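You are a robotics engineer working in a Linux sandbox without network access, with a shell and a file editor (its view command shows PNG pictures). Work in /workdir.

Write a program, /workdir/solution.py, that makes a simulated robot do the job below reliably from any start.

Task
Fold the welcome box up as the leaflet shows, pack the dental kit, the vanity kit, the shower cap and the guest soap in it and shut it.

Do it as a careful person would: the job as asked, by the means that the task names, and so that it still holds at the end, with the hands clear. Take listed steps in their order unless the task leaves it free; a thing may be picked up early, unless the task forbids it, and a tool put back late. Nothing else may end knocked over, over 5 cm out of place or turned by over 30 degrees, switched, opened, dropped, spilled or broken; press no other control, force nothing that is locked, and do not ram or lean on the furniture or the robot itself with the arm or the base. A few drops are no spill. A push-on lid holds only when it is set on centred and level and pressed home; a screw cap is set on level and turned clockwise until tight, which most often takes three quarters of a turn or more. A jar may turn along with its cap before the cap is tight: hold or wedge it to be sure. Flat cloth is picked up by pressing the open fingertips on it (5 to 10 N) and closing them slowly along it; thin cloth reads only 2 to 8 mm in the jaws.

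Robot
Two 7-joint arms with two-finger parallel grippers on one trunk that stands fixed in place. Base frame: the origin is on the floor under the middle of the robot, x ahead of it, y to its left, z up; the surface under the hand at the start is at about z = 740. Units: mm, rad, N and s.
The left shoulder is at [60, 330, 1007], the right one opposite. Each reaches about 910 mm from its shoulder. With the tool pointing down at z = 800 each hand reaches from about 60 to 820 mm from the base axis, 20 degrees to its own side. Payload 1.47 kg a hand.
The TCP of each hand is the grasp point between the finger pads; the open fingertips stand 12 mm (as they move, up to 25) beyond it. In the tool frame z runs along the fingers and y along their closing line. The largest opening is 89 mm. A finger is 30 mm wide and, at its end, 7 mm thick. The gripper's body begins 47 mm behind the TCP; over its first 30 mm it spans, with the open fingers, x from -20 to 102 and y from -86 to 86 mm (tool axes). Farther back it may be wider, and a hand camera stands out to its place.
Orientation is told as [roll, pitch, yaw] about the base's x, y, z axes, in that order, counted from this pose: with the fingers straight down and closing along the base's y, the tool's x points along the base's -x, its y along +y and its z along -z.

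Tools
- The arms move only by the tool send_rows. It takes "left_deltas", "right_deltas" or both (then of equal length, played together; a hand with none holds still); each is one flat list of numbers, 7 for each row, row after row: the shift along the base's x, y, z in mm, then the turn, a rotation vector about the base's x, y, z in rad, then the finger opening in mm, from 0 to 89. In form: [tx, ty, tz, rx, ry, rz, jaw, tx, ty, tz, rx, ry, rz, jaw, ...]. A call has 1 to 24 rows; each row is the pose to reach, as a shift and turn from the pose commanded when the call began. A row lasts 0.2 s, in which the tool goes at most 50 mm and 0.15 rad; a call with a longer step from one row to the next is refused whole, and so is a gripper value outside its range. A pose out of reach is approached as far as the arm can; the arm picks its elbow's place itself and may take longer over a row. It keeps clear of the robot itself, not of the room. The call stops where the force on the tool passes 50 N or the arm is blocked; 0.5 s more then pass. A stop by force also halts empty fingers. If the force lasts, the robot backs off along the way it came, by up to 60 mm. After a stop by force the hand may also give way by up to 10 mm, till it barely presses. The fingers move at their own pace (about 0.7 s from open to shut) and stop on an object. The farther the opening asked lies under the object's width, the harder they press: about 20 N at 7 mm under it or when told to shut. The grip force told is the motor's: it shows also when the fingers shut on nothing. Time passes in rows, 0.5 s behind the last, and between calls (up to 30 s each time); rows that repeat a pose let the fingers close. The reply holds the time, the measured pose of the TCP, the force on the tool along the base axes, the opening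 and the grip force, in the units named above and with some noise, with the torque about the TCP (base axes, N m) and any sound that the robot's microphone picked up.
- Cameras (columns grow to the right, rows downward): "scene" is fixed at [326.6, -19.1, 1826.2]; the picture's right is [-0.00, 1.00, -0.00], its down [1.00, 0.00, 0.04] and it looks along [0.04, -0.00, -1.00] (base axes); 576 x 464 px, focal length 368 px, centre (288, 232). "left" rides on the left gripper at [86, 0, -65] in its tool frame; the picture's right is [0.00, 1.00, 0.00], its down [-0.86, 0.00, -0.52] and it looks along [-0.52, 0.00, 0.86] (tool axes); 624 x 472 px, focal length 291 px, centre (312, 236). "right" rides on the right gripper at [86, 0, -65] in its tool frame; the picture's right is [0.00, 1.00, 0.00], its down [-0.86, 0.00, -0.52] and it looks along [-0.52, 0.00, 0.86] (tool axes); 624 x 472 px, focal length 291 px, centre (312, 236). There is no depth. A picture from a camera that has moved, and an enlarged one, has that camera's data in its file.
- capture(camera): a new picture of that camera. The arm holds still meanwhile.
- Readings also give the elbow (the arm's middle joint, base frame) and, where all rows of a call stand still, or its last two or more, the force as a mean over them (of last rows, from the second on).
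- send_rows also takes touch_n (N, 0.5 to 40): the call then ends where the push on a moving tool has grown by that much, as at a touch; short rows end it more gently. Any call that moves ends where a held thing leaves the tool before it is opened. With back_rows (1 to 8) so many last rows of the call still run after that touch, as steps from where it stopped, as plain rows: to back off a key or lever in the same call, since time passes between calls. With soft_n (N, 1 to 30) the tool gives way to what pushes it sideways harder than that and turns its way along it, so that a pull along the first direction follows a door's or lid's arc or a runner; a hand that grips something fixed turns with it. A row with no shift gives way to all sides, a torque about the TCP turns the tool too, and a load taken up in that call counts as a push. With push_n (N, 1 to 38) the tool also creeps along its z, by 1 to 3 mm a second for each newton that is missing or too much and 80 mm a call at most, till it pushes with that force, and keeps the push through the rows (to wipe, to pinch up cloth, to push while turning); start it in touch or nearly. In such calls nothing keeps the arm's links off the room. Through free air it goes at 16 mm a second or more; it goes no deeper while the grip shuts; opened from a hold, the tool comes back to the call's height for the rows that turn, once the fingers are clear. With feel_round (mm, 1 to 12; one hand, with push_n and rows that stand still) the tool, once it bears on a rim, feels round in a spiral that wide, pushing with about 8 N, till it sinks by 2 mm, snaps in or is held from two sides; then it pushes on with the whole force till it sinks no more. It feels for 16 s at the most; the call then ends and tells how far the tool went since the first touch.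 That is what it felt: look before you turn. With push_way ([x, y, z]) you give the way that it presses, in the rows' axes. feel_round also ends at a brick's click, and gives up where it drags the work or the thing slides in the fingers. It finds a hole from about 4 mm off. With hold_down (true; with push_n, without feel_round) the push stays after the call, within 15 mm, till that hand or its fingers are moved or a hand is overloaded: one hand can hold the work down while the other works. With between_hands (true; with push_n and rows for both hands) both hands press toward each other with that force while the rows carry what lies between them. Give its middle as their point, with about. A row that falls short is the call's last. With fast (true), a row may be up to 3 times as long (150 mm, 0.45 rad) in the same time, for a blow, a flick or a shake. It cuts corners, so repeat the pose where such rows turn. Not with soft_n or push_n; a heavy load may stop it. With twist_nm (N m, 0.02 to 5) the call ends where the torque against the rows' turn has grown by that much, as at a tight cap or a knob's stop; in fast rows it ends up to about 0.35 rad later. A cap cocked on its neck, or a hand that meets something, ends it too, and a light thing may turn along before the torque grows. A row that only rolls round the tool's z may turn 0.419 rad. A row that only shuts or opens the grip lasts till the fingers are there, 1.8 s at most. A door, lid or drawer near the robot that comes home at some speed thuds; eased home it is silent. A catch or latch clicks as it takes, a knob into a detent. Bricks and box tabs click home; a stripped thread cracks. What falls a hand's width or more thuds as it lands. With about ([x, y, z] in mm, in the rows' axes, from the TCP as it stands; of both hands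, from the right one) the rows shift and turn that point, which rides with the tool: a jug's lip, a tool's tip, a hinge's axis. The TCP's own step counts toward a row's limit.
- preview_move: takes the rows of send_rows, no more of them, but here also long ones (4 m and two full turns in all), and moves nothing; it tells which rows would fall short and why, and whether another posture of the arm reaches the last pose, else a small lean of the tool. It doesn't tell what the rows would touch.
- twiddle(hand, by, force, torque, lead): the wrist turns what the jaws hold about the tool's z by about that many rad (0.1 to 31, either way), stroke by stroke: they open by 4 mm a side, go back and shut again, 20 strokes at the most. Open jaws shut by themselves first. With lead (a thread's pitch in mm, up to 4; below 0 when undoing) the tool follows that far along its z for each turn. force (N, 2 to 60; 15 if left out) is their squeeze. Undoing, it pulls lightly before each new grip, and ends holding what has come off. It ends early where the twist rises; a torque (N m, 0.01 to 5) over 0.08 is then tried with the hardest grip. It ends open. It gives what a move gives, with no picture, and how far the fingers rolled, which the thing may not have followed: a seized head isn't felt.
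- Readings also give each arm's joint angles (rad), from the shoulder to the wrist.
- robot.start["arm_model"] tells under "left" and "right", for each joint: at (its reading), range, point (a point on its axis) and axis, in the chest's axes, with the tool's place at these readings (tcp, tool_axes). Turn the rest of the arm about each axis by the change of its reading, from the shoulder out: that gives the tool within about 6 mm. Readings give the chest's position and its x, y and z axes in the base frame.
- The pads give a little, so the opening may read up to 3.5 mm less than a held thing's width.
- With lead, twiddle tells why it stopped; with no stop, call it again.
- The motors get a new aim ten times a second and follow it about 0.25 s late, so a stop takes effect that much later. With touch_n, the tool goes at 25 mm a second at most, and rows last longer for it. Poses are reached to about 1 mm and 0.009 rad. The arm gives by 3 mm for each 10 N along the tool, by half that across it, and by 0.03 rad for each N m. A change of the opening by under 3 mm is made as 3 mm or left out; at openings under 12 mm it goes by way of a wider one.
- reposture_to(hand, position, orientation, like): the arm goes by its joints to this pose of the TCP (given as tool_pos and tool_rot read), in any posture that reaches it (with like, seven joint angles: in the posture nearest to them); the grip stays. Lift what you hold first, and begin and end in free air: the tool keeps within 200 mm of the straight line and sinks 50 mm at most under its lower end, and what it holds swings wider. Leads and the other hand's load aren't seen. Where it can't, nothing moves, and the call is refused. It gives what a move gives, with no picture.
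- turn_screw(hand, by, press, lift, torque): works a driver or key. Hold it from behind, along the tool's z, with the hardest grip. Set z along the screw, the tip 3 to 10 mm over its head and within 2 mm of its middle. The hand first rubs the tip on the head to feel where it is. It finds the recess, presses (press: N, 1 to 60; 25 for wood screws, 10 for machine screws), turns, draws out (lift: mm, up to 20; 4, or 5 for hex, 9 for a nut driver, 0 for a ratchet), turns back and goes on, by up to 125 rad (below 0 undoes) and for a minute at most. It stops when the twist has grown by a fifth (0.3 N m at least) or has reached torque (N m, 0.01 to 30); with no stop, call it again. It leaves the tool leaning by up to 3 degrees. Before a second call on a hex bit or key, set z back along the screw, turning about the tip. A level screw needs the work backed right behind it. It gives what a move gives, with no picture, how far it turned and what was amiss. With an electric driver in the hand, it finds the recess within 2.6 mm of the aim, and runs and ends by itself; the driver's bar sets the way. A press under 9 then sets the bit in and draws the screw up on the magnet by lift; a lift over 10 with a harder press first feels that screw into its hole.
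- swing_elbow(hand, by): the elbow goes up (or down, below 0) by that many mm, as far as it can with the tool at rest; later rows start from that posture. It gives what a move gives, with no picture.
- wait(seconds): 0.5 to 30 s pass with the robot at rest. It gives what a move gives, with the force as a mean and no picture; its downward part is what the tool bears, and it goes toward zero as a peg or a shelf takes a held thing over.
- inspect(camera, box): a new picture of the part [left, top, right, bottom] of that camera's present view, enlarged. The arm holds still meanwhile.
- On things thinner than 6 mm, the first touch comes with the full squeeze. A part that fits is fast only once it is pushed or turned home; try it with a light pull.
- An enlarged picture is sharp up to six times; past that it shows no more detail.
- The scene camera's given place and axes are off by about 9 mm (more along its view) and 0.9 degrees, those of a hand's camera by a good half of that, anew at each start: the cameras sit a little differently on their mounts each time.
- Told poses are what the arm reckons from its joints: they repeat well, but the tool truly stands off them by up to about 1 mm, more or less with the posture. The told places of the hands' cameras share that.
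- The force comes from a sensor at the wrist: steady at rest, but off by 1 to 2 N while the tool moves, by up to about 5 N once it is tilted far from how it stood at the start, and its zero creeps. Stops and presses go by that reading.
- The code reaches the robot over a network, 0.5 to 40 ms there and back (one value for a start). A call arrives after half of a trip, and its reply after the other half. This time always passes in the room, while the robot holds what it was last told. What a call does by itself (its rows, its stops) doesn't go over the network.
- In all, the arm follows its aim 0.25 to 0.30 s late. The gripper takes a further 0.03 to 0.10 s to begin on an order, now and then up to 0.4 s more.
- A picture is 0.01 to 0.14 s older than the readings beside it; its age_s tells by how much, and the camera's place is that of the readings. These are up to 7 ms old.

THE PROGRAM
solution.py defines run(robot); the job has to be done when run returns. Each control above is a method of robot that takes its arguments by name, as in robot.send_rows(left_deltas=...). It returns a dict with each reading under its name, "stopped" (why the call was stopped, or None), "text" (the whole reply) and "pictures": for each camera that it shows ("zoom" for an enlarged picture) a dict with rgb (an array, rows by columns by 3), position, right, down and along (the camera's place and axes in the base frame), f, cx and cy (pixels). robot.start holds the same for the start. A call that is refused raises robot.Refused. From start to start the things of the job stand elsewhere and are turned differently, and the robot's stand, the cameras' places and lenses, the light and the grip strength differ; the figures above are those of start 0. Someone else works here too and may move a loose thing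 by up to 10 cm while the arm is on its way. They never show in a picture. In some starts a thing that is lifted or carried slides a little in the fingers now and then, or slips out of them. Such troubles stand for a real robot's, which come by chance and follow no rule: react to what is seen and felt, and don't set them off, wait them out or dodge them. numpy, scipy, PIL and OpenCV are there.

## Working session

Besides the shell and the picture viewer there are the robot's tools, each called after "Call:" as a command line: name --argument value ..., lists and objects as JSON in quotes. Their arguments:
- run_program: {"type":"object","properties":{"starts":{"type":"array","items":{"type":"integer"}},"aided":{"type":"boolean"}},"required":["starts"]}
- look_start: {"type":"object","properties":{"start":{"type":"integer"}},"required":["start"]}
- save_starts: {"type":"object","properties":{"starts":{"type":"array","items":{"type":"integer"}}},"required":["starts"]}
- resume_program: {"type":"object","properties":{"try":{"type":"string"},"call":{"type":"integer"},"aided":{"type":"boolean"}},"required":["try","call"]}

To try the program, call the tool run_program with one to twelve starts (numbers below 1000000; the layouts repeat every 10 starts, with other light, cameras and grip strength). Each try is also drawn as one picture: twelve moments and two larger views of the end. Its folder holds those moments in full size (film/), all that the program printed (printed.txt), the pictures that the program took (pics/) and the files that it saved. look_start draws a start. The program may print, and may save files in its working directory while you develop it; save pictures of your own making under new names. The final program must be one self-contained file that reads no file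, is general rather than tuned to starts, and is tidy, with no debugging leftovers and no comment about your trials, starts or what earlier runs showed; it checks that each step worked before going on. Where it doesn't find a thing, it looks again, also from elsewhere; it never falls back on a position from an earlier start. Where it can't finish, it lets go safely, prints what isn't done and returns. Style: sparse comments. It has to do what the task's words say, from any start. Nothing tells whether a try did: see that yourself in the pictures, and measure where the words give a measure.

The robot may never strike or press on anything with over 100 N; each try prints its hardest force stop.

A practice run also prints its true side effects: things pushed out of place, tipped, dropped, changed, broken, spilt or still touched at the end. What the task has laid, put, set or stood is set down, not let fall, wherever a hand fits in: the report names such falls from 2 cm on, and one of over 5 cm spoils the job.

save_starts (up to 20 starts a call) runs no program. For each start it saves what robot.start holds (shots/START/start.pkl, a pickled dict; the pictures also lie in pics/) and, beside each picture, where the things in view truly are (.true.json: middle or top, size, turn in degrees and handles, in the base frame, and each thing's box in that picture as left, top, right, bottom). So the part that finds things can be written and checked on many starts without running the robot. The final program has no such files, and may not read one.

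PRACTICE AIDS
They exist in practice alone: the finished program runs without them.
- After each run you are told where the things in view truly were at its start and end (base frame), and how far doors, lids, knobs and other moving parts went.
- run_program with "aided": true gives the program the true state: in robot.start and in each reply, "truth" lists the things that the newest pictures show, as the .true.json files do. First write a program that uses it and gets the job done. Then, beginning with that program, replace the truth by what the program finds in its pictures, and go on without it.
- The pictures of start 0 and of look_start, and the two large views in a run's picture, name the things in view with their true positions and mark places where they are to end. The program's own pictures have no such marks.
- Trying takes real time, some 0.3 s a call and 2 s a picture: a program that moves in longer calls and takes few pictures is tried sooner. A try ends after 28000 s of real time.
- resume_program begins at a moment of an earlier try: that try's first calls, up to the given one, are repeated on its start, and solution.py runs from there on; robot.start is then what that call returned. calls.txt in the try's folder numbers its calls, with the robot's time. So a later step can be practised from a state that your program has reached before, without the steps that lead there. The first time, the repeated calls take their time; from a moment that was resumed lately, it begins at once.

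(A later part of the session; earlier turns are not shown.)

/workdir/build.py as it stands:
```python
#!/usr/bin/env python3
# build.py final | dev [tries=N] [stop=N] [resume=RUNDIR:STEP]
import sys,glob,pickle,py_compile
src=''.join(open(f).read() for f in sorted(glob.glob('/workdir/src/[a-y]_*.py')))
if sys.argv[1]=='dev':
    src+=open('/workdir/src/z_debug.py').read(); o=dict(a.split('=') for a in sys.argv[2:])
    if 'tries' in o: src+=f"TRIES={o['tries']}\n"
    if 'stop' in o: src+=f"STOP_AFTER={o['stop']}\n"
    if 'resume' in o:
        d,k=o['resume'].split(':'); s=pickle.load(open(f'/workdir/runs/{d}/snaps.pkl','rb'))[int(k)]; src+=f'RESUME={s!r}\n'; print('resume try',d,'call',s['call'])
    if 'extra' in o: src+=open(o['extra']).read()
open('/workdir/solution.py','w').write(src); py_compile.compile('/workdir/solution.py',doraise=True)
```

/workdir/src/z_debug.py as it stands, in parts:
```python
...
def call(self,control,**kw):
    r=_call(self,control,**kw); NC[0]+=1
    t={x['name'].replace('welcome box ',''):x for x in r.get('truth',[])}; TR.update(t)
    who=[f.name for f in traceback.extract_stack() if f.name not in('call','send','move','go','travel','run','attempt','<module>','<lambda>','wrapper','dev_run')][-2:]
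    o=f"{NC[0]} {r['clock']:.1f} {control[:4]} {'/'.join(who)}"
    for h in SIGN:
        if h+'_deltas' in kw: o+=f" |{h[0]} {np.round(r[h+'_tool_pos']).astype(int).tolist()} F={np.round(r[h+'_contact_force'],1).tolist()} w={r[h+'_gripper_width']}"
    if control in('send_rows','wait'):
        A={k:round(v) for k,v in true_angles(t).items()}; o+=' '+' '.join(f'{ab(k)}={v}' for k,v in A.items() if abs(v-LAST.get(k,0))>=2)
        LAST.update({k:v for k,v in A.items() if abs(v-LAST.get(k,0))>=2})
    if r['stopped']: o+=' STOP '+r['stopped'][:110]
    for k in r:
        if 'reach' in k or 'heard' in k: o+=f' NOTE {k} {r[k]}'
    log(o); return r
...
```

```bash
cd /workdir && cat src/e_job.py
```

```text
# ---------------------------------------------------------------- the job

PLACE = {'x': 30, 'y': 30, 'yaw': 10}
HAND_MOUNT = (5, 5, 10, 0.6, 0.6, 0.6, 0.5, 2)
SCENE_MOUNT = (10, 10, 15, 1, 1, 1, 0.5, 1)

# X, Y and height in the box; the front strip stays free for the flap
PACKING = {
    'dental kit': (0, 38, 2),
    'vanity kit': (32, -14, 2),
    'shower cap': (32, -14, 20),
    'guest soap': (-45, -14, 2),
}


def require(condition, problem):
    if not condition:
        raise Trouble(problem)


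def hand_for(y):
    return LEFT if y > 0 else RIGHT


def around(place, reach):
    return place['x'] - reach, place['x'] + reach, place['y'] - reach, place['y'] + reach


class Job:
    def __init__(self, robot):
        self.arms = Arms(robot)
        self.eyes = Eyes(self.arms)
        self.box = {**FLAT, 'x': 550.0, 'y': 0.0, 'yaw': 0.0}
        self.edge, self.edge_slope = None, 0.0
        self.items = {}
        self.holder = None

    @property
    def B(self):
        return frame_of(self.box)

    # ------------------------------------------------------------ looking

    def lookout(self, hand):
        x = np.clip(self.box['x'] + 30, 420, 560)
        return BENCH.aim(hand, (250, x, 210), roll=90, lean=20, jaw=89)

    def stand_back(self, *hands):
        for hand in hands:
            if hand == self.holder:
                self.holder = None
                self.arms.lift(hand)
        self.arms.travel({hand: self.lookout(hand) for hand in hands})

    def look_from(self, hand, pose):
        try:
            self.arms.travel({hand: pose})
        except Trouble:
            pass  # a picture from short of the aim serves as well
        return self.eyes.capture(hand)

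    def survey(self):
        """Find the blank and the table's edge, and calibrate the cameras on the blank's outline."""
        arms, eyes = self.arms, self.eyes
        aside = {hand: upright(hand, (400, -s * 480, 1040), -180) for hand, s in SIGN.items()}
        arms.travel(aside)
        scene = eyes.capture('scene')
        self.box = search_box(scene, self.box, range(0, 360, 5))
        close = eyes.close_up(self.box)
        self.box, share = fit_box([close], self.box, PLACE)
        require(share > 0.3, 'the blank was not found')

        x, y, _ = self.B.point(0, 50, 0)
        views, edge_views = [], [scene]
        for hand, s in SIGN.items():
            out = np.clip(-s * y, -20, 200)
            for ahead, sideways, height, roll in ((min(x - 40, 580), out + 60, 970, -180),
                                                  (min(x + 20, 560), out + 120, 980, 0),
                                                  (430, 280, 1000, 0),
                                                  (min(x, 580), out + 190, 950, 90)):
                views.append(self.look_from(hand, upright(hand, (ahead, -s * sideways, height), roll)))
                edge_views += views[-1:] * (roll >= 0)
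            self.stand_back(hand)

        box, _ = fit_box(views, self.box, PLACE, reaches=(30, 20, 12))
        mounts = {(hand, i): spread for hand in SIGN for i, spread in enumerate(HAND_MOUNT)}
        state, share = fit_box(views, {**box, **eyes.mounts}, {**PLACE, **mounts}, reaches=(20, 14, 8, 5, 3, 2.5))
        require(share > 0.8, "the hand cameras' pictures of the blank disagree")
        mounts = {('scene', i): spread for i, spread in enumerate(SCENE_MOUNT)}
        state, share = fit_box([close], state, mounts, reaches=(40, 25, 14, 8, 5, 3, 2.5))
        require(share > 0.7, 'the blank moved during the survey')
        eyes.mounts.update({key: state[key] for key in eyes.mounts})
        self.box = {key: state[key] for key in self.box}

        self.edge, self.edge_slope, clarity = find_edge(edge_views, self.box)
        require(clarity > 0.25, "the table's edge was not found")
        for name in ITEMS:
            found = (find_item(view, name, self.table()) for view in [scene] + views)
            self.items[name] = next(filter(None, found), None)

    def table(self):
        return self.edge, self.edge + 490, -580, 580

    def observe(self, *hands, folds=()):
        """Update the box's place and folds; the named folds are searched over their whole range."""
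        views = [self.eyes.close_up(self.box)] + [self.eyes.capture(hand) for hand in hands]
        free = {**PLACE, **{name: 5 if self.box[name] > 12 else 1.5 for name in FLAT}}
        wide = (25, 14, 8, 5, 3, 2.5)
        box, share = fit_box(views, self.box, free, reaches=wide)
        if share < 0.6:
            start = search_box(self.eyes.capture('scene'), self.box, self.box['yaw'] + np.arange(-45, 46, 5))
            views[0] = self.eyes.close_up(start)
            box, share = max((box, share), fit_box(views, start, free, reaches=wide), key=lambda fit: fit[1])
        box = {**self.box, **{key: box[key] for key in PLACE}}
        for name in folds:
            expected = self.box[name]
            box[name] = min([expected, *range(0, 121, 10)],
                            key=lambda a: mismatch(views, {**box, name: a}) + 4 * abs(a - expected))
        box, share = fit_box(views, box, {**free, **{name: 8 for name in folds}})
        require(share > 0.4, 'the box was not found')
        self.box.update({key: box[key] for key in (*PLACE, *folds)})
        return box

    # ------------------------------------------------------------ items

    def locate(self, name):
        """Look for an item all over the table, from the scene camera and then from both hands."""
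        self.stand_back(LEFT, RIGHT)
        item = find_item(self.eyes.capture('scene'), name, self.table())
        for hand, s in SIGN.items():
            for x, y in ((420, 400), (640, 400), (640, 160), (420, 160)):
                if item is None:
                    item = find_item(self.look_from(hand, upright(hand, (x, -s * y, 1000), 90)), name, self.table())
            self.stand_back(hand)
        require(item, f'the {name} was not found')
        return item

    def pick(self, name):
        """Take an item across its width; returns the hand that holds it."""
        arms, width = self.arms, ITEMS[name][1]
        for attempt in range(6):
            item = self.items[name] = self.items[name] or self.locate(name)
            hand = hand_for(item['y'])
            opening = width + (24 if attempt < 3 else 12)
            arms.travel({hand: moved(item_grip(hand, name, item), 60 * UP, 89)})
            seen = self.items[name] = find_item(self.eyes.capture(hand), name, around(item, 120), item['z'])
            if not seen or np.hypot(seen['x'] - item['x'], seen['y'] - item['y']) > 25:
                continue
            roll = split_turn(hand, arms.goal[hand][1])[1]
            grip = item_grip(hand, name, seen, roll + wrap(-SIGN[hand] * seen['yaw'] - roll, 180))
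            arms.go(hand, moved(grip, 35 * UP, opening), moved(grip, 18 * UP, opening), least=2)
            blocked = arms.go(hand, moved(grip, jaw=opening), step=4, touch_n=4)
            if not blocked and abs(arms.grip(hand, grip[2]) - width + 1) < 3.5:
                return hand
            arms.grip(hand, opening)
            arms.lift(hand, 60)
        raise Trouble(f'the {name} could not be picked up')

    def offset_in_hand(self, hand, name):
        """How far the held item has slid from where it was taken."""
        P, Q = self.arms.pose(hand)
        view = self.eyes.capture(hand)
        held = {'x': P[0], 'y': P[1], 'z': P[2] - TABLE - 7 - tip_length(ITEMS[name][1]),
                'yaw': np.degrees(np.arctan2(Q[1, 0], Q[0, 0]))}
        seen, share = fit_outline([(view, item_likeness(view, name), 0.25)],
                                  lambda s, eye: item_faces(name, s, name not in TINTS),
                                  held, {'x': 8, 'y': 8, 'z': 3}, reaches=(14, 8, 5, 3))
        shift = vec(*[seen[key] - held[key] for key in 'xyz'])
        return Q[:, 0] * (shift @ Q[:, 0]) + UP * shift[2] if share > 0.5 else np.zeros(3)

    def carry(self, name, place, roll=None, via=None):
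        """Pick an item up and set it down at place."""
        arms, width = self.arms, ITEMS[name][1]
        hand = self.pick(name)
        here = arms.goal[hand]
        goal = item_grip(hand, name, place, roll or split_turn(hand, here[1])[1])
        level = TABLE + 72 + 7 + tip_length(width) if via else here[0][2] + 28
        route = [moved(here, (level - here[0][2]) * UP)]
        if via:
            route.append((vec(*self.B.point(SIGN[hand] * via, 0, 0)[:2], level), *goal[1:]))
        self.items[name] = None
        arms.go(hand, *route, moved(goal, (level - goal[0][2]) * UP), step=35, carrying=True)
        if arms.width(hand) < width - 4.5:
            raise Slip(f'the {name} slipped out')
        offset = self.offset_in_hand(hand, name)
        goal = moved(goal, -offset * (1, 1, 0))
        arms.go(hand, moved(goal, (level - goal[0][2]) * UP), moved(goal, (9 - min(offset[2], 0)) * UP),
                step=25, carrying=True)
        arms.go(hand, moved(goal, -4 * UP), step=1.5, touch_n=2.5, carrying=True)
        arms.grip(hand, width + 7)
        arms.lift(hand, level - goal[0][2])
        self.items[name] = dict(place)
        return hand

    def clear_way(self):
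        """Set aside the items that lie where the blank or the hands will pass."""
        grid = table_grid(100, 1000, -650, 650, 5)[..., :2]
        first = OTHER[hand_for(self.box['y'])]
        path = [self.B]
        for goal in (side_station(first, self.edge), side_station(OTHER[first], self.edge), front_station(self.edge)):
            while np.linalg.norm(path[-1].origin - goal.origin) + abs(wrap(path[-1].yaw - goal.yaw)) > 1:
                path += slide_path(path[-1], next_stage(path[-1], goal, self.edge))

        def cells(points):
            return (points[:, :2] - grid[0, 0])[:, ::-1] / 5

        def distance_to(outlines):
            return 5 * cv2.distanceTransform(1 - fill(grid.shape[:2], map(cells, outlines)), cv2.DIST_L2, 5)

        def rim(name, item):
            top = item_faces(name, item, True)
            return rim_weights(top, 10)[0] @ top[0]

        def nearest(distance, points):
            return sample(distance, cells(points)[:, None]).min()

        swept = distance_to([B.world(panel[3]) for B in path for panel in PANELS.values()])
        for name in ITEMS:
            self.items[name] = self.items[name] or self.locate(name)
        for name in sorted(ITEMS, key=lambda name: -abs(self.items[name]['y'])):
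            item = self.items[name]
            points = rim(name, item)
            if nearest(swept, points) > 25:
                continue
            others = distance_to([item_faces(n, self.items[n], True)[0] for n in ITEMS if n != name])
            spots = []
            for shift in table_grid(-300, 300, -400, 400, 10, 0).reshape(-1, 3):
                p = points + shift
                if (self.edge + 25 < p[:, 0].min() and p[:, 0].max() < self.edge + 440 and np.abs(p[:, 1]).max() < 500
                        and nearest(swept, p) > 40 and nearest(others, p) > 40):
                    spots.append(shift)
            require(spots, f'there is no room to set the {name} aside')
            shift = min(spots, key=np.linalg.norm)
            hand = self.carry(name, {**item, 'x': item['x'] + shift[0], 'y': item['y'] + shift[1], 'z': 0})
            self.stand_back(hand)

    def pack(self, name):
        X, Y, Z = PACKING[name]
        x, y, _ = self.B.point(X, Y, 0)
        hand = hand_for((self.items[name] or self.locate(name))['y'])
        place = {'x': x, 'y': y, 'z': Z, 'yaw': self.box['yaw']}
        hand = self.carry(name, place, roll=-SIGN[hand] * self.box['yaw'] % 180, via=200)
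        self.arms.go(hand, moved(self.arms.goal[hand], 30 * UP, 89))
        seen = self.items[name] = find_item(self.eyes.capture(hand), name, around(place, 60), Z)
        self.stand_back(hand)
        require(seen, f'the {name} is not in the box')
        reach = np.abs(self.B.local(item_faces(name, seen, True)[0])).max(0)
        require(reach[0] < 82 and reach[1] < 62, f'the {name} lies too near a wall')

    # ------------------------------------------------------------ holding the blank

    def press(self, hand, pose):
        arms = self.arms
        if self.holder == hand:
            arms.lift(hand)
        elif self.holder:
            self.stand_back(self.holder)
        self.holder = None
        arms.travel({hand: moved(pose, 8 * UP)})
        touched = arms.go(hand, moved(pose, -7 * UP), touch_n=3)
        require(touched and abs(arms.pose(hand)[0][2] - pose[0][2]) < 5, "the box's floor was not felt")
        arms.bear_down(hand, 15)
        self.holder = hand

    def slide_to(self, hand, goal):
        """Slide the blank by its floor, and keep it held down there."""
        arms = self.arms
        for _ in range(14):
            B = self.B
            stage = next_stage(B, goal, self.edge)
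            hold = floor_hold(B, hand)
            if not all(-190 < split_turn(hand, floor_hold(F, hand)[1])[1] < 132 for F in [B] + slide_path(B, stage)):
                hold = floor_hold(B, hand, roll=-90)
            P, Q, jaw = arms.goal[hand]
            if (self.holder != hand or np.linalg.norm(P - hold[0]) > 18
                    or np.linalg.norm(rotvec(Q @ hold[1].T)) > 0.4):
                self.press(hand, hold)
            elif np.linalg.norm(B.origin - goal.origin) < 5 and abs(wrap(B.yaw - goal.yaw)) < 3:
                return
            else:
                rows = [(F.world(B.local(P)), F.R @ B.R.T @ Q, jaw) for F in slide_path(B, stage)]
                onward = unit(rows[-1][0] - ([(P,)] + rows)[-2][0])
                rows += [moved(rows[-1], 2 * onward), rows[-1]]
                for i in range(0, len(rows), 24):
                    sunk = arms.goal[hand][0][2] - P[2]
                    end = arms.send({hand: [moved(row, sunk * UP) for row in rows[i:i + 24]]},
                                    push_n=15, push_way=[0, 0, -1], hold_down=True)
                    require(not end, f'sliding the blank ended early ({end})')
                self.box.update(x=stage.origin[0], y=stage.origin[1], yaw=stage.yaw)
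            self.observe(OTHER[hand])
        raise Trouble('the blank could not be slid into place')

    # ------------------------------------------------------------ folding

    def fold_sides(self):
        first = OTHER[hand_for(self.box['y'])]
        for hand in (first, OTHER[first]):
            if self.box[f'{hand} side'] < 65:
                self.fold_side(hand)

    def fold_side(self, hand):
        """Get a finger under the side where it overhangs the table, and overbend it."""
        arms, name = self.arms, f'{hand} side'
        self.slide_to(OTHER[hand], side_station(hand, self.edge))
        B = self.B
        x, y, _ = B.point(SIGN[hand] * 136, -47, 0)
        Y = -62 + min(0, self.edge + self.edge_slope * y - 7 - x) / B.way(0, 1, 0)[0]
        arms.travel({hand: side_tip(B, hand, 162, Y, 15)}, 820)
        require(not arms.go(hand, side_tip(B, hand, 158, Y, -11), side_tip(B, hand, 146, Y, -11), touch_n=6),
                f'the finger did not get under the {name}')
        arms.go(hand, *[side_push(B, hand, a, Y) for a in range(0, 71, 10)],
                *[side_push(B, hand, a, y) for a, y in zip(np.linspace(75, 141, 8), [Y / 2, -20] + [0] * 6)])
        arms.wait(8)
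        arms.go(hand, *[side_push(B, hand, a) for a in (124, 107, 90)],
                side_tip(B, hand, 115, 0, 45), side_tip(B, hand, 125, 0, 70))
        self.stand_back(hand)
        self.box[name] = 82
        self.observe(hand, folds=[name])
        require(self.box[name] >= 65, f'the {name} does not stand')

    def fold_ears(self):
        holder = self.holder or RIGHT
        self.slide_to(holder, front_station(self.edge))
        for hand in (OTHER[holder], holder):
            ends = [end for end in ('front', 'back') if self.box[f'{hand} {end} ear'] < 55]
            if ends:
                if self.holder != OTHER[hand]:
                    self.press(OTHER[hand], floor_hold(self.B, OTHER[hand], jaw=60, lean=11))
                    self.observe(hand)
                for end in ends:
                    self.fold_ear(hand, end)
                self.stand_back(hand)
        self.stand_back(self.holder)
        ears = [name for name in FLAT if name.endswith('ear')]
        self.observe(LEFT, RIGHT, folds=ears)
        require(min(self.box[name] for name in ears) >= 55, 'an ear is not folded in')

    def fold_ear(self, hand, end):
        arms, B, e = self.arms, self.B, 1 if end == 'back' else -1
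        arms.travel({hand: ear_push(B, hand, e, 0, 48, gap=16)}, 840)
        arms.go(hand, *[ear_push(B, hand, e, a, 48) for a in range(0, 46, 15)],
                *[ear_push(B, hand, e, a) for a in np.linspace(60, 162, 8)])
        arms.wait(3)
        arms.go(hand, *[ear_push(B, hand, e, a) for a in (144, 126, 108, 90)],
                ear_push(B, hand, e, 80, gap=6), ear_push(B, hand, e, 80, gap=6, Z=70))
        self.box[f'{hand} {end} ear'] = 88

    def hold_side(self):
        """The left hand holds its side wall upright, as a stop for the front wall."""
        arms, B = self.arms, self.B
        arms.travel({LEFT: B.aim(LEFT, (101, 25, 62), jaw=44)}, 850)
        arms.go(LEFT, B.aim(LEFT, (101, 25, 12), jaw=44), moved(B.aim(LEFT, (96, 25, 8), lean=-1.5), jaw=30))
        require(0.8 < arms.grip(LEFT, 0) < 3.5, 'the side wall was not gripped')
        arms.bear_down(LEFT, 12)
        self.box['left side'] = 90

    def fold_front(self):
        """Raise the front wall, roll the inner wall over the ears and squeeze its tabs home."""
        arms = self.arms
        self.hold_side()
        self.observe(RIGHT)
        B = self.B
        arms.travel({RIGHT: front_tip(B, -193, 15)}, 840)
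        require(not arms.go(RIGHT, front_tip(B, -189, -14), front_tip(B, -175, -14), touch_n=6),
                'the finger did not get under the inner wall')
        arms.go(RIGHT, *[front_tip(B, -61.5 - 107 * cos(a), 107 * sin(a) - 14) for a in range(0, 51, 10)],
                *[front_tip(B, -69.5 - r * cos(a) - sin(a), 1 + r * sin(a) - cos(a))
                  for a, r in ((60, 88), (70, 86), (80, 84), (90, 84))])
        arms.go(RIGHT, front_roll(B, -70, 30, 26, 20), front_roll(B, -50, 30, 22, 42),
                *[front_roll(B, a, 31, 20, 42) for a in (-30, -15, 0)], least=2)
        for stage in ((15, 32, 18), (30, 33, 14), (45, 35, 8), (60, 36, 3)):
            arms.go(RIGHT, front_roll(B, *stage), least=2)
        for Z, jaw in ((17, 25), (11, 21)):
            arms.go(RIGHT, front_tip(B, jaw - 71.5, Z, 0, jaw, back=0), least=2)
        squeeze = front_tip(B, -59.5, 10, 0, 12, back=0)
        for jaw in (8, 2):
            arms.go(RIGHT, moved(squeeze, jaw=jaw), least=4)
        home = arms.width(RIGHT) < 8
        arms.go(RIGHT, moved(front_tip(B, -63.5, 12, 0, 8, back=0), jaw=25), least=3)
        arms.lift(RIGHT)
        arms.grip(LEFT, 30)
        arms.lift(LEFT, 75)
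        self.stand_back(LEFT, RIGHT)
        self.box.update({'front': 90, 'top': 85, 'inner': 95, 'left side': 90, 'right side': 90})
        self.observe(LEFT, RIGHT, folds=['front'])
        require(home and self.box['front'] > 78, "the front wall's tabs did not lock")

    def raise_lid(self):
        """Tip the tray to get a hand around the right wing, and carry the lid upright."""
        arms, B = self.arms, self.B

        def tipped(a):
            return B.hinged((0, -70.5, 0), (a, 0, 0))

        def wall(F, Z=15, jaw=0):
            return F.aim(LEFT, (30, -67.5, Z), roll=90, jaw=jaw)

        arms.travel({LEFT: wall(B, 62, 35)}, 840)
        arms.go(LEFT, wall(B, 15, 35), moved(wall(B), jaw=35))
        require(4.5 < arms.grip(LEFT, 0) < 9, 'the front wall was not gripped')
        arms.go(LEFT, *[wall(tipped(a)) for a in range(5, 26, 5)], carrying=True)
        L = tipped(25).lid(0)
        arms.go(RIGHT, lid_grip(L, RIGHT, 182, 60), lid_grip(L, RIGHT, 107, 60), moved(lid_grip(L, RIGHT, 107), jaw=60))
        require(0.8 < arms.grip(RIGHT, 0) < 3.5, 'the wing was not gripped')
        shares = np.arange(1, 7) / 6
        arms.move({LEFT: [wall(tipped(25 * (1 - t))) for t in shares],
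                   RIGHT: [lid_grip(tipped(25 * (1 - t)).lid(45 * t), RIGHT, 107) for t in shares]}, carrying=True)
        arms.go(RIGHT, *[lid_grip(B.lid(45 + 45 * t), RIGHT, 107) for t in shares], carrying=True)
        arms.grip(RIGHT, 14)
        arms.go(RIGHT, moved(lid_grip(B.lid(90), RIGHT, 64.5), jaw=14))
        require(0.8 < arms.grip(RIGHT, 0) < 3.5, 'the lid was not gripped')
        arms.grip(LEFT, 30)
        arms.lift(LEFT)

    def fold_wing(self, hand, L):
        """Bend a wing in with one finger and crease it flat in the jaws."""
        arms = self.arms
        arms.go(hand, wing_push(L, hand, 0, 90, gap=12), wing_push(L, hand, 0, 32, gap=12),
                *[wing_push(L, hand, a) for a in range(0, 136, 15)],
                lid_grip(L, hand, 58.5, 50), moved(lid_grip(L, hand, 58.5), jaw=50))
        require(3.3 < arms.grip(hand, 0) < 12, f'the {hand} wing was not folded')

    def fold_lid(self):
        arms, B = self.arms, self.B
        self.raise_lid()
        L = B.lid(90)
        arms.go(LEFT, (B.point(-200, -20, 160), *arms.goal[LEFT][1:]))
        self.fold_wing(LEFT, L)
        arms.grip(RIGHT, 40)
        arms.go(RIGHT, lid_grip(L, RIGHT, 182, 40))
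        self.fold_wing(RIGHT, L)
        arms.wait(3)
        arms.grip(RIGHT, 60)
        arms.go(RIGHT, lid_grip(L, RIGHT, 162, 60))

        # the flap is bent only lightly: its spring is what keeps the box shut
        arms.go(RIGHT, (L.point(170, 200, -10), arms.goal[RIGHT][1], 0), flap_push(L, 0, 70, 12),
                flap_push(L, 0, gap=12), *[flap_push(L, a) for a in (0, 15, 30, 45, 60, 75, 90, 100, 112)])
        arms.go(RIGHT, flap_push(L, 90), flap_push(L, 70, gap=40))
        self.stand_back(RIGHT)

        arms.go(LEFT, *[lid_grip(B.lid(a), LEFT, 58.5) for a in (80, 70, 60, 50, 42)], carrying=True)
        L = B.lid(42)
        arms.go(LEFT, *[lid_grip(L, LEFT, 58, jaw, jaw / 2 - 4) for jaw in (15, 25, 35, 45, 60)])
        arms.go(LEFT, lid_grip(L, LEFT, 170, 60, 26))
        self.stand_back(LEFT)
        self.box.update({'back': 37, 'left wing': 100, 'right wing': 95, 'flap': 54})
        self.observe(LEFT, RIGHT, folds=['back', 'flap', 'left wing', 'right wing'])
        require(self.box['back'] > 20, 'the back wall did not stay raised')
        require(self.box['flap'] > 30, 'the flap is not folded')
        require(min(self.box['left wing'], self.box['right wing']) > 84, 'a wing is not folded in')

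    # ------------------------------------------------------------ shutting

    def shut(self):
        arms = self.arms
        self.observe(LEFT, RIGHT, folds=['back', 'flap'])
        B, rest = self.B, self.box['back']

        def wall(up=0, jaw=0):
            return B.aim(LEFT, (52 + up * sin(25), -67.5 - 8 * (jaw > 0), 30 + up * cos(25)), 90, 25, jaw=jaw)

        arms.travel({LEFT: wall(70, 32)})
        arms.go(LEFT, wall(0, 32), moved(wall(), jaw=32))
        require(4.5 < arms.grip(LEFT, 0) < 9, 'the front wall was not gripped')

        start = under_lid(B, rest - 7)
        arms.go(RIGHT, moved(start, B.way(110, 0, 60)), moved(start, B.way(90, 0, 0)), start,
                *[under_lid(B, a) for a in np.linspace(rest + 3, 80, 5)])
        arms.go(RIGHT, *[lid_cradle(B, *stage) for stage in
                         ((82, 10), (86, 25), (90, 40), (98, 55), (106, 65), (112, 72), (117, 78))])
        arms.go(LEFT, wall(0, 25), least=2)
        arms.go(LEFT, wall(45, 25), B.aim(LEFT, (150, -120, 120), 90, 25, jaw=25))
        arms.go(RIGHT, *[lid_cradle(B, a, 78) for a in (127, 137, 145, 152)])

        def behind(X, Y, Z):
            return B.aim(LEFT, (X, Y + 12, Z), roll=90, pitch=-5)

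        def on_lid(Z):
            return B.aim(LEFT, (10, -30, Z), roll=90, lean=10)

        arms.go(LEFT, behind(160, 90, 120), behind(10, 90, 100), behind(10, 85, 25), behind(10, 70.5, 25))
        for stage in ((154, 92), (156, 110), (160, 112), (164, 112, 22)):
            arms.go(RIGHT, lid_cradle(B, *stage), least=2)
        arms.go(RIGHT, *[lid_cradle(B, a, flap, 22) for a, flap in ((165, 80), (166, 50), (168, 30))])
        free = moved(arms.goal[RIGHT], 25 * UP)
        arms.go(RIGHT, free, moved(free, B.way(100, 0, 0)), least=2)
        arms.go(LEFT, behind(10, 85, 25), behind(10, 85, 110), on_lid(110), on_lid(75))
        arms.go(LEFT, on_lid(53), step=4, touch_n=8)
        arms.wait(3)
        arms.go(LEFT, on_lid(70), least=4)
        self.stand_back(LEFT, RIGHT)
        self.box.update({'back': 88, 'lid': 92, 'flap': 88, 'left wing': 90, 'right wing': 90})
        self.observe(LEFT, RIGHT, folds=['lid', 'flap'])
        require(self.box['back'] + self.box['lid'] > 175 and self.box['flap'] > 70, 'the lid did not stay shut')

    # ------------------------------------------------------------ the whole

    def let_go(self):
        """Open the hands and draw them back along the fingers."""
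        arms = self.arms
        self.holder = None
        for hand in (RIGHT, LEFT):
            try:
                arms.sync(hand)
                P, Q, _ = arms.goal[hand]
                if np.linalg.norm(P - self.lookout(hand)[0]) > 60:
                    arms.grip(hand, min(arms.width(hand) + 20, 89))
                    arms.go(hand, moved(arms.goal[hand], -80 * Q[:, 2]))
                    arms.sync(hand)
                self.stand_back(hand)
            except Trouble as trouble:
                print(f'The {hand} hand could not be drawn back: {trouble}.')

    def steps(self):
        return [
            ('survey the table', self.survey),
            ('make room', self.clear_way),
            ('fold up the sides', self.fold_sides),
            ('fold in the ears', self.fold_ears),
            ('fold and lock the front wall', self.fold_front),
            ('fold the back wall, wings and flap', self.fold_lid),
            *[(f'pack the {name}', lambda name=name: self.pack(name)) for name in ITEMS],
            ('shut the box', self.shut),
        ]

    def attempt(self, label, step, tries=3):
        for _ in range(tries):
            try:
                step()
                return True
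            except Trouble as trouble:
                print(f'Trying to {label}: {trouble}.')
                self.let_go()
        return False


def run(robot):
    job = Job(robot)
    steps = job.steps()
    for i, (label, step) in enumerate(steps):
        if not job.attempt(label, step):
            print('Not done: ' + '; '.join(label for label, _ in steps[i:]) + '.')
            return
    print('The box is folded, packed and shut.')
```

```bash
cd /workdir && cat src/b_vision.py
```

```text
# ---------------------------------------------------------------- vision

def sample(image, uv):
    uv = (uv - 0.5).astype(np.float32)
    return cv2.remap(image, uv[..., 0], uv[..., 1], cv2.INTER_LINEAR)


def fill(shape, polygons):
    mask = np.zeros(shape, np.uint8)
    for p in polygons:
        cv2.fillPoly(mask, [np.round((np.clip(p, -3000, 3000) - 0.5) * 16).astype(np.int32)], 1, shift=4)
    return mask


class View:
    """A picture, with the camera's mounting error taken from the shared table of mounts."""

    def __init__(self, picture, camera, mounts):
        self.camera, self.mounts = camera, mounts
        self.rgb = np.asarray(picture['rgb'], np.float32)
        self.shape = self.rgb.shape[:2]
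        self.told = Frame(vec(*picture['position']),
                          np.stack([picture[k] for k in ('right', 'down', 'along')], 1))
        self.f, self.centre = picture['f'], vec(picture['cx'], picture['cy'])
        self.hidden = np.zeros(self.shape, np.uint8)
        r, g, b = cv2.split(cv2.GaussianBlur(self.rgb, (0, 0), 0.8))
        self.teal = (g + b) / 2 - r
        self.is_card = ((np.minimum(g, b) - r) / (r + g + b + 25) > 0.085).astype(np.uint8)

    def mount(self, state):
        return [(state or {}).get((self.camera, i), self.mounts[self.camera, i]) for i in range(8)]

    def frame(self, state=None):
        m = self.mount(state)
        return Frame(self.told.point(*m[:3]), self.told.R @ rot(m[3:6]))

    def project(self, points, state=None):
        p = self.frame(state).local(points)
        p = p[..., :2] / np.maximum(p[..., 2:], 5)
        zoom, bulge = self.mount(state)[6:]
        radius = np.minimum((p ** 2).sum(-1, keepdims=True), 2)
        return self.centre + self.f * p * (1 + (zoom + bulge * radius) / 100)

    def silhouette(self, faces, state=None):
        return fill(self.shape, [self.project(face, state) for face in faces])

    def hide(self, solids):
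        ahead = [s for s in solids if self.frame().local(s)[:, 2].min() > 5]
        self.hidden |= fill(self.shape, [cv2.convexHull(self.project(s).astype(np.float32))[:, 0]
                                         for s in ahead])

    def tints(self):
        """Log red/green, blue/green and brightness, each against the bare table."""
        uv = self.project(table_grid(380, 800, -500, 500, 10))
        colours = sample(self.rgb, uv)[sample(1 - self.hidden, uv) > 0]
        total = colours.sum(1)
        grey = (np.abs(colours - total[:, None] / 3).max(1) < 0.06 * total) & (total > 150)
        table = np.median(colours[grey], 0) if grey.any() else vec(125, 117, 107)
        r, g, b = cv2.split(np.log((cv2.GaussianBlur(self.rgb, (0, 0), 0.8) + 4) / (table + 4)))
        return r - g, b - g, g


def rim_weights(faces, spacing=5):
    """Points along all edges, as weights of the corners, and each edge's two ends."""
    rows, ends, first = [], [], 0
    total = sum(len(face) for face in faces)
    for face in faces:
        for i in range(len(face)):
            j = (i + 1) % len(face)
            n = int(np.linalg.norm(face[i] - face[j]) / spacing)
            for t in (np.arange(n) + 0.5) / max(n, 1):
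                rows.append(np.zeros(total))
                rows[-1][[first + i, first + j]] = 1 - t, t
                ends.append((first + i, first + j))
        first += len(face)
    return np.array(rows), np.array(ends)


def match_outline(view, image, faces, state, reach, contrast):
    """Where the image steps down across the model's outline, searched within reach mm."""
    W, ends = rim_weights(faces)
    corners = np.vstack(faces)
    depth = view.frame(state).local(W @ corners)[:, 2]
    uv, at = view.project(W @ corners, state), view.project(corners, state)
    normal = (at[ends[:, 1]] - at[ends[:, 0]])[:, ::-1] * (1, -1)
    normal /= np.linalg.norm(normal, axis=1, keepdims=True) + 1e-9
    mask = view.silhouette(faces, state).astype(np.float32)
    probe = sample(mask, uv[:, None] + normal[:, None] * vec(-5, -2.5, 2.5, 5)[:, None]) > 0.5
    normal[probe[:, 2]] *= -1
    keep = (probe[:, 0] == probe[:, 1]) & (probe[:, 1] != probe[:, 2]) & (probe[:, 2] == probe[:, 3])
    keep &= (depth > 30) & (uv > 6).all(1) & (uv < vec(*view.shape[::-1]) - 6).all(1)
    keep &= sample(view.hidden, uv[:, None])[:, 0] == 0
    if not keep.any():
        return None
    W, uv, normal, scale = W[keep], uv[keep], normal[keep], depth[keep] / view.f
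    span = np.clip(reach / scale, 3, 50)
    steps = np.arange(-int(span.max()) - 3, int(span.max()) + 4.0)
    profile = sample(image, uv[:, None] + normal[:, None] * steps[:, None])
    drop = (profile[:, :-4] + profile[:, 1:-3] - profile[:, 3:-1] - profile[:, 4:]) / 2
    steps = steps[2:-2]
    near = np.abs(steps) <= span[:, None]
    peak = np.zeros_like(near)
    peak[:, 1:-1] = (drop[:, 1:-1] >= drop[:, :-2]) & (drop[:, 1:-1] > drop[:, 2:])
    score = np.where(near & peak, drop * (1 - 0.5 * np.abs(steps) / span[:, None]), 0)
    k, row = np.clip(score.argmax(1), 1, len(steps) - 2), np.arange(len(uv))
    a, b, c = drop[row, k - 1], drop[row, k], drop[row, k + 1]
    found = (score.max(1) > 0) & (b > contrast)
    shift = steps[k] + np.clip(0.5 * (a - c) / np.minimum(a - 2 * b + c, -1e-6), -1, 1)
    return W, uv, normal, scale, shift * scale, found


def fit_outline(pictures, faces_of, state, free, reaches=(14, 8, 5, 3, 2.5)):
    """Adjust the free entries of state (name: spread) to outlines in (view, image, contrast).

    Returns the new state and the share of the visible outline that agrees with it.
    """
    names, prior, state = list(free), dict(state), dict(state)
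    spread = vec(*free.values())
    share = 0
    for reach in reaches:
        A, b, total = [], [], 0
        for view, image, contrast in pictures:
            eye = view.frame(state).origin
            match = match_outline(view, image, faces_of(state, eye), state, reach, contrast)
            if match is None:
                continue
            W, uv, normal, scale, shift, found = match
            total += len(found)
            J = np.zeros((len(uv), len(names)))
            for i, name in enumerate(names):
                if not isinstance(name, tuple) or name[0] == view.camera:
                    moved = {**state, name: state[name] + 0.05}
                    d = view.project(W @ np.vstack(faces_of(moved, eye)), moved) - uv
                    J[:, i] = (d * normal).sum(1) * scale / 0.05
            A.append(J[found])
            b.append(shift[found])
        if sum(map(len, b)) < 8:
            return prior, 0.0
        A, b = np.vstack(A), np.concatenate(b)
        pull = vec(*[prior[n] - state[n] for n in names])
        step = np.zeros(len(names))
        for width in reach * vec(0.8, 0.6, 0.4, 0.3, 0.3):
            w = 0.3 / (1 + ((b - A @ step) / width) ** 2) ** 2
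            step = np.linalg.solve((A.T * w) @ A + np.diag(spread ** -2), (A.T * w) @ b + pull / spread ** 2)
        state.update({n: state[n] + d for n, d in zip(names, step)})
        share = np.sum(np.abs(b - A @ step) < 1.5) / total
    return state, share


def fit_box(views, state, free, **options):
    return fit_outline([(v, v.teal, 12) for v in views], box_faces, state, free, **options)


def table_grid(x0, x1, y0, y1, step, z=TABLE):
    x, y = np.meshgrid(np.arange(x0, x1, step), np.arange(y0, y1, step), indexing='ij')
    return np.stack([x, y, np.full(x.shape, z)], -1)


def search_box(view, state, yaws):
    """Coarse place of the box, folded as in state, anywhere on the table."""
    step = 5
    uv = view.project(table_grid(50, 1050, -650, 650, step))
    seen = sample(1 - view.hidden, uv) * (2.0 * sample(view.is_card, uv) - 1)
    best = -np.inf, state
    for yaw in yaws:
        guess = {**state, 'yaw': yaw}
        x0, y0 = state['x'] - 320, state['y'] - 320
        mask = view.silhouette(box_faces(guess, view.frame().origin))
        body = sample(mask, view.project(table_grid(x0, x0 + 640, y0, y0 + 640, step)))
        pattern = 2.0 * body - cv2.dilate(body, np.ones((9, 9), np.uint8))
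        score = cv2.filter2D(seen.astype(np.float32), -1, pattern, borderType=cv2.BORDER_CONSTANT)
        i, j = np.unravel_index(score.argmax(), score.shape)
        if score[i, j] > best[0]:
            best = score[i, j], {**guess, 'x': 50.0 + i * step, 'y': -650.0 + j * step}
    return best[1]


def mismatch(views, state):
    """Area, in mm^2, over which the model's silhouette and the card in the pictures differ."""
    area = 0
    for view in views:
        eye = view.frame().origin
        wrong = (view.silhouette(box_faces(state, eye)) ^ view.is_card) & (1 - view.hidden)
        area += cv2.countNonZero(wrong) * (np.linalg.norm(eye - frame_of(state).origin) / view.f) ** 2
    return area


def find_edge(views, box):
    """The table's near edge as (x at y = 0, slope), from views that look back at the robot."""
    xs, slopes = np.arange(220, 470.0), np.arange(-0.12, 0.121, 0.005)
    total = np.zeros((len(slopes), len(xs)))
    for view in views:
        card = view.silhouette(box_faces(box, view.frame().origin))
        clear = 1 - cv2.dilate(view.hidden | card, np.ones((9, 9), np.uint8))
        image = np.log(cv2.GaussianBlur(view.rgb, (0, 0), 1) + 10)
        for i, slope in enumerate(slopes):
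            grid = table_grid(xs[0] - 2, xs[-1] + 3, -480, 480, 1)[:, ::8]
            grid[..., 0] += slope * grid[..., 1]
            uv = view.project(grid)
            colour, seen = sample(image, uv), sample(clear, uv)
            step = colour[4:] - colour[:-4]
            step = np.abs(step.mean(2)) + 2 * np.abs(step[..., 0] - step[..., 1])
            seen = seen[4:] * seen[:-4]
            strength = (np.tanh(step / 0.15) * seen).sum(1) / np.maximum(seen.sum(1), 15)
            total[i] += np.log(strength + 0.08)
    i, j = np.unravel_index(total.argmax(), total.shape)
    return xs[j], slopes[i], np.exp(total[i, j] / len(views)) - 0.08


TINTS = {'vanity kit': (-0.2, -0.2), 'shower cap': (0.31, 0.08), 'guest soap': (0.17, -0.65)}


def item_likeness(view, name):
    red, blue, light = view.tints()
    if name in TINTS:
        tint = (red + 1j * blue) / complex(*TINTS[name])
        like = np.clip(np.abs(tint) * 1.6 - 0.3, 0, 1) * np.clip(2 - np.abs(np.angle(tint)) / 0.28, 0, 1)
        return (like * (light > -1.3)).astype(np.float32)
    return (np.clip((light - 0.05) / 0.3, 0, 1) * (np.hypot(red, blue) < 0.16)).astype(np.float32)


def find_item(view, name, region, z=0.0):
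    """Pose of an item lying at height z within (x0, x1, y0, y1), or None."""
    length, width, height = ITEMS[name]
    like = item_likeness(view, name)
    step, rim = 3, 96
    x0, x1, y0, y1 = region
    grid = table_grid(x0 - rim, x1 + rim, y0 - rim, y1 + rim, step, TABLE + z + height)
    seen = sample(like * (1 - view.hidden), view.project(grid))
    offsets = table_grid(-rim, rim + 1, -rim, rim + 1, step, 0)
    best = 0.42, None
    for yaw in np.arange(0, 180, 7.5):
        outside = (np.abs(offsets @ rot((0, 0, yaw)))[..., :2] - (length / 2, width / 2)).max(-1)
        body, band = outside < 0, (outside > 3) & (outside < 15)
        score = cv2.filter2D(seen, -1, body / body.sum() - band / band.sum())
        score = score[rim // step:-rim // step, rim // step:-rim // step]
        i, j = np.unravel_index(score.argmax(), score.shape)
        if score[i, j] > best[0]:
            best = score[i, j], {'x': x0 + i * step, 'y': y0 + j * step, 'yaw': yaw, 'z': z}
    if best[1] is None:
        return None
    item, share = fit_outline([(view, like, 0.25)], lambda s, eye: item_faces(name, s, name not in TINTS),
                              best[1], {'x': 10, 'y': 10, 'yaw': 15}, reaches=(10, 7, 4, 3))
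    return {**item, 'share': share, 'score': best[0]}
```

```bash
cd /workdir && sed -i "s/{r\['clock'\]:.1f}/{self.reply['clock']:.1f}/" src/z_debug.py && sed -i "s/if r\['stopped'\]: o+=/if r.get('stopped'): o+=/" src/z_debug.py && ./build.py dev && echo ok
```

```text
ok
```

Call:
run_program --starts '[1]' --aided true

```text
start 1: the program ran to its end; ended at 84 s after 60 calls; force stops 1, the hardest at 50 N; side effects: none; picture: runs/037_start1/film.png
truly, at the start (base frame, mm): welcome box middle [532.0, -36.0, 741.0], turned -99.0 degrees; dental kit middle [653.0, -293.0, 749.0], turned -50.0 degrees; welcome box inside top [533.0, -37.0, 742.0], turned -99.0 degrees; vanity kit middle [532.0, -319.0, 749.0], turned 63.0 degrees; shower cap middle [671.0, 208.0, 749.0], turned -153.0 degrees; guest soap middle [515.0, 182.0, 749.0], turned 1.0 degrees; welcome box right front ear middle [418.0, -142.0, 741.0], turned to -0.0 degrees (shut 90.0, open 0.0); welcome box right side middle [514.0, -157.0, 741.0], turned to 0.0 degrees (shut 90.0, open 0.0); welcome box right back ear middle [608.0, -171.0, 741.0], turned to 0.0 degrees (shut 90.0, open 0.0); welcome box left front ear middle [455.0, 99.0, 741.0], turned to -0.0 degrees (shut 90.0, open 0.0); welcome box front wall middle [438.0, -22.0, 741.0], turned to -0.0 degrees (shut 90.0, open 0.0); welcome box wall top middle [410.0, -18.0, 741.0], turned to -0.0 degrees (shut 90.0, open 0.0); welcome box inner wall middle [382.0, -13.0, 741.0], turned to -0.0 degrees (shut 90.0, open 0.0); welcome box left side middle [551.0, 84.0, 741.0], turned to 0.0 degrees (shut 90.0, open 0.0); welcome box back wall middle [627.0, -51.0, 741.0], turned to -0.0 degrees (shut 90.0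, open 0.0); welcome box right lid wing middle [704.0, -177.0, 741.0], turned to 0.0 degrees (shut 90.0, open 0.0)
truly, at the end (base frame, mm): welcome box middle [534.0, -35.0, 741.0], turned -99.0 degrees; dental kit middle [653.0, -293.0, 749.0], turned -50.0 degrees; welcome box inside top [535.0, -36.0, 742.0], turned -99.0 degrees; vanity kit middle [532.0, -319.0, 749.0], turned 63.0 degrees; shower cap middle [701.0, 258.0, 749.0], turned -152.0 degrees; guest soap middle [526.0, 242.0, 749.0], turned 1.0 degrees; welcome box right back ear middle [610.0, -170.0, 741.0], turned to 0.0 degrees (shut 90.0, open 0.0); welcome box right side middle [516.0, -156.0, 741.0], turned to 0.0 degrees (shut 90.0, open 0.0); welcome box right lid wing middle [706.0, -175.0, 741.0], turned to 0.0 degrees (shut 90.0, open 0.0); welcome box left side middle [552.0, 85.0, 741.0], turned to 0.0 degrees (shut 90.0, open 0.0); welcome box right front ear middle [420.0, -141.0, 741.0], turned to 0.0 degrees (shut 90.0, open 0.0); welcome box left front ear middle [457.0, 99.0, 741.0], turned to 0.0 degrees (shut 90.0, open 0.0); welcome box left back ear middle [646.0, 71.0, 741.0], turned to 0.0 degrees (shut 90.0, open 0.0); welcome box back wall middle [628.0, -50.0, 741.0], turned to 0.0 degrees (shut 90.0, open 0.0); welcome box lid middle [719.0, -63.0, 741.0], turned to -0.0 degrees (shut 90.0, open 0.0); welcome box front wall middle [439.0, -21.0, 741.0], turned to 0.0 degrees (shut 90.0, open 0.0)
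truly, parts that move: welcome box right front ear turns from 90 (shut) to 0 (open) degrees: -0 at the start, -0 to -0 on the way, 0 at the end; welcome box right side turns from 90 (shut) to 0 (open) degrees: 0 at the start, 0 to 0 on the way, 0 at the end; welcome box right back ear turns from 90 (shut) to 0 (open) degrees: 0 at the start, 0 to 0 on the way, 0 at the end; welcome box left front ear turns from 90 (shut) to 0 (open) degrees: -0 at the start, -0 to -0 on the way, 0 at the end; welcome box front wall turns from 90 (shut) to 0 (open) degrees: -0 at the start, -0 to -0 on the way, 0 at the end; welcome box wall top turns from 90 (shut) to 0 (open) degrees: -0 at the start, -0 to -0 on the way, 0 at the end; welcome box inner wall turns from 90 (shut) to 0 (open) degrees: -0 at the start, -0 to -0 on the way, 0 at the end; welcome box left side turns from 90 (shut) to 0 (open) degrees: 0 at the start, 0 to 0 on the way, 0 at the end
Trying to fold up the sides: sliding the blank ended early (stopped in row 2 (right hand): the force on the tool passed its limit at 50 N (the readings are from after the stop); the commanded pose is now the measured one).
Not done: fold up the sides
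edge 376.0 end {'fro': 0, 'top': 0, 'inn': 0, 'bac': 0, 'lid': 0, 'RS': 0, 'RW': 0, 'RFE': 0, 'RBE': 0, 'LS': 0, 'LFE': 0, 'LBE': 0}
```

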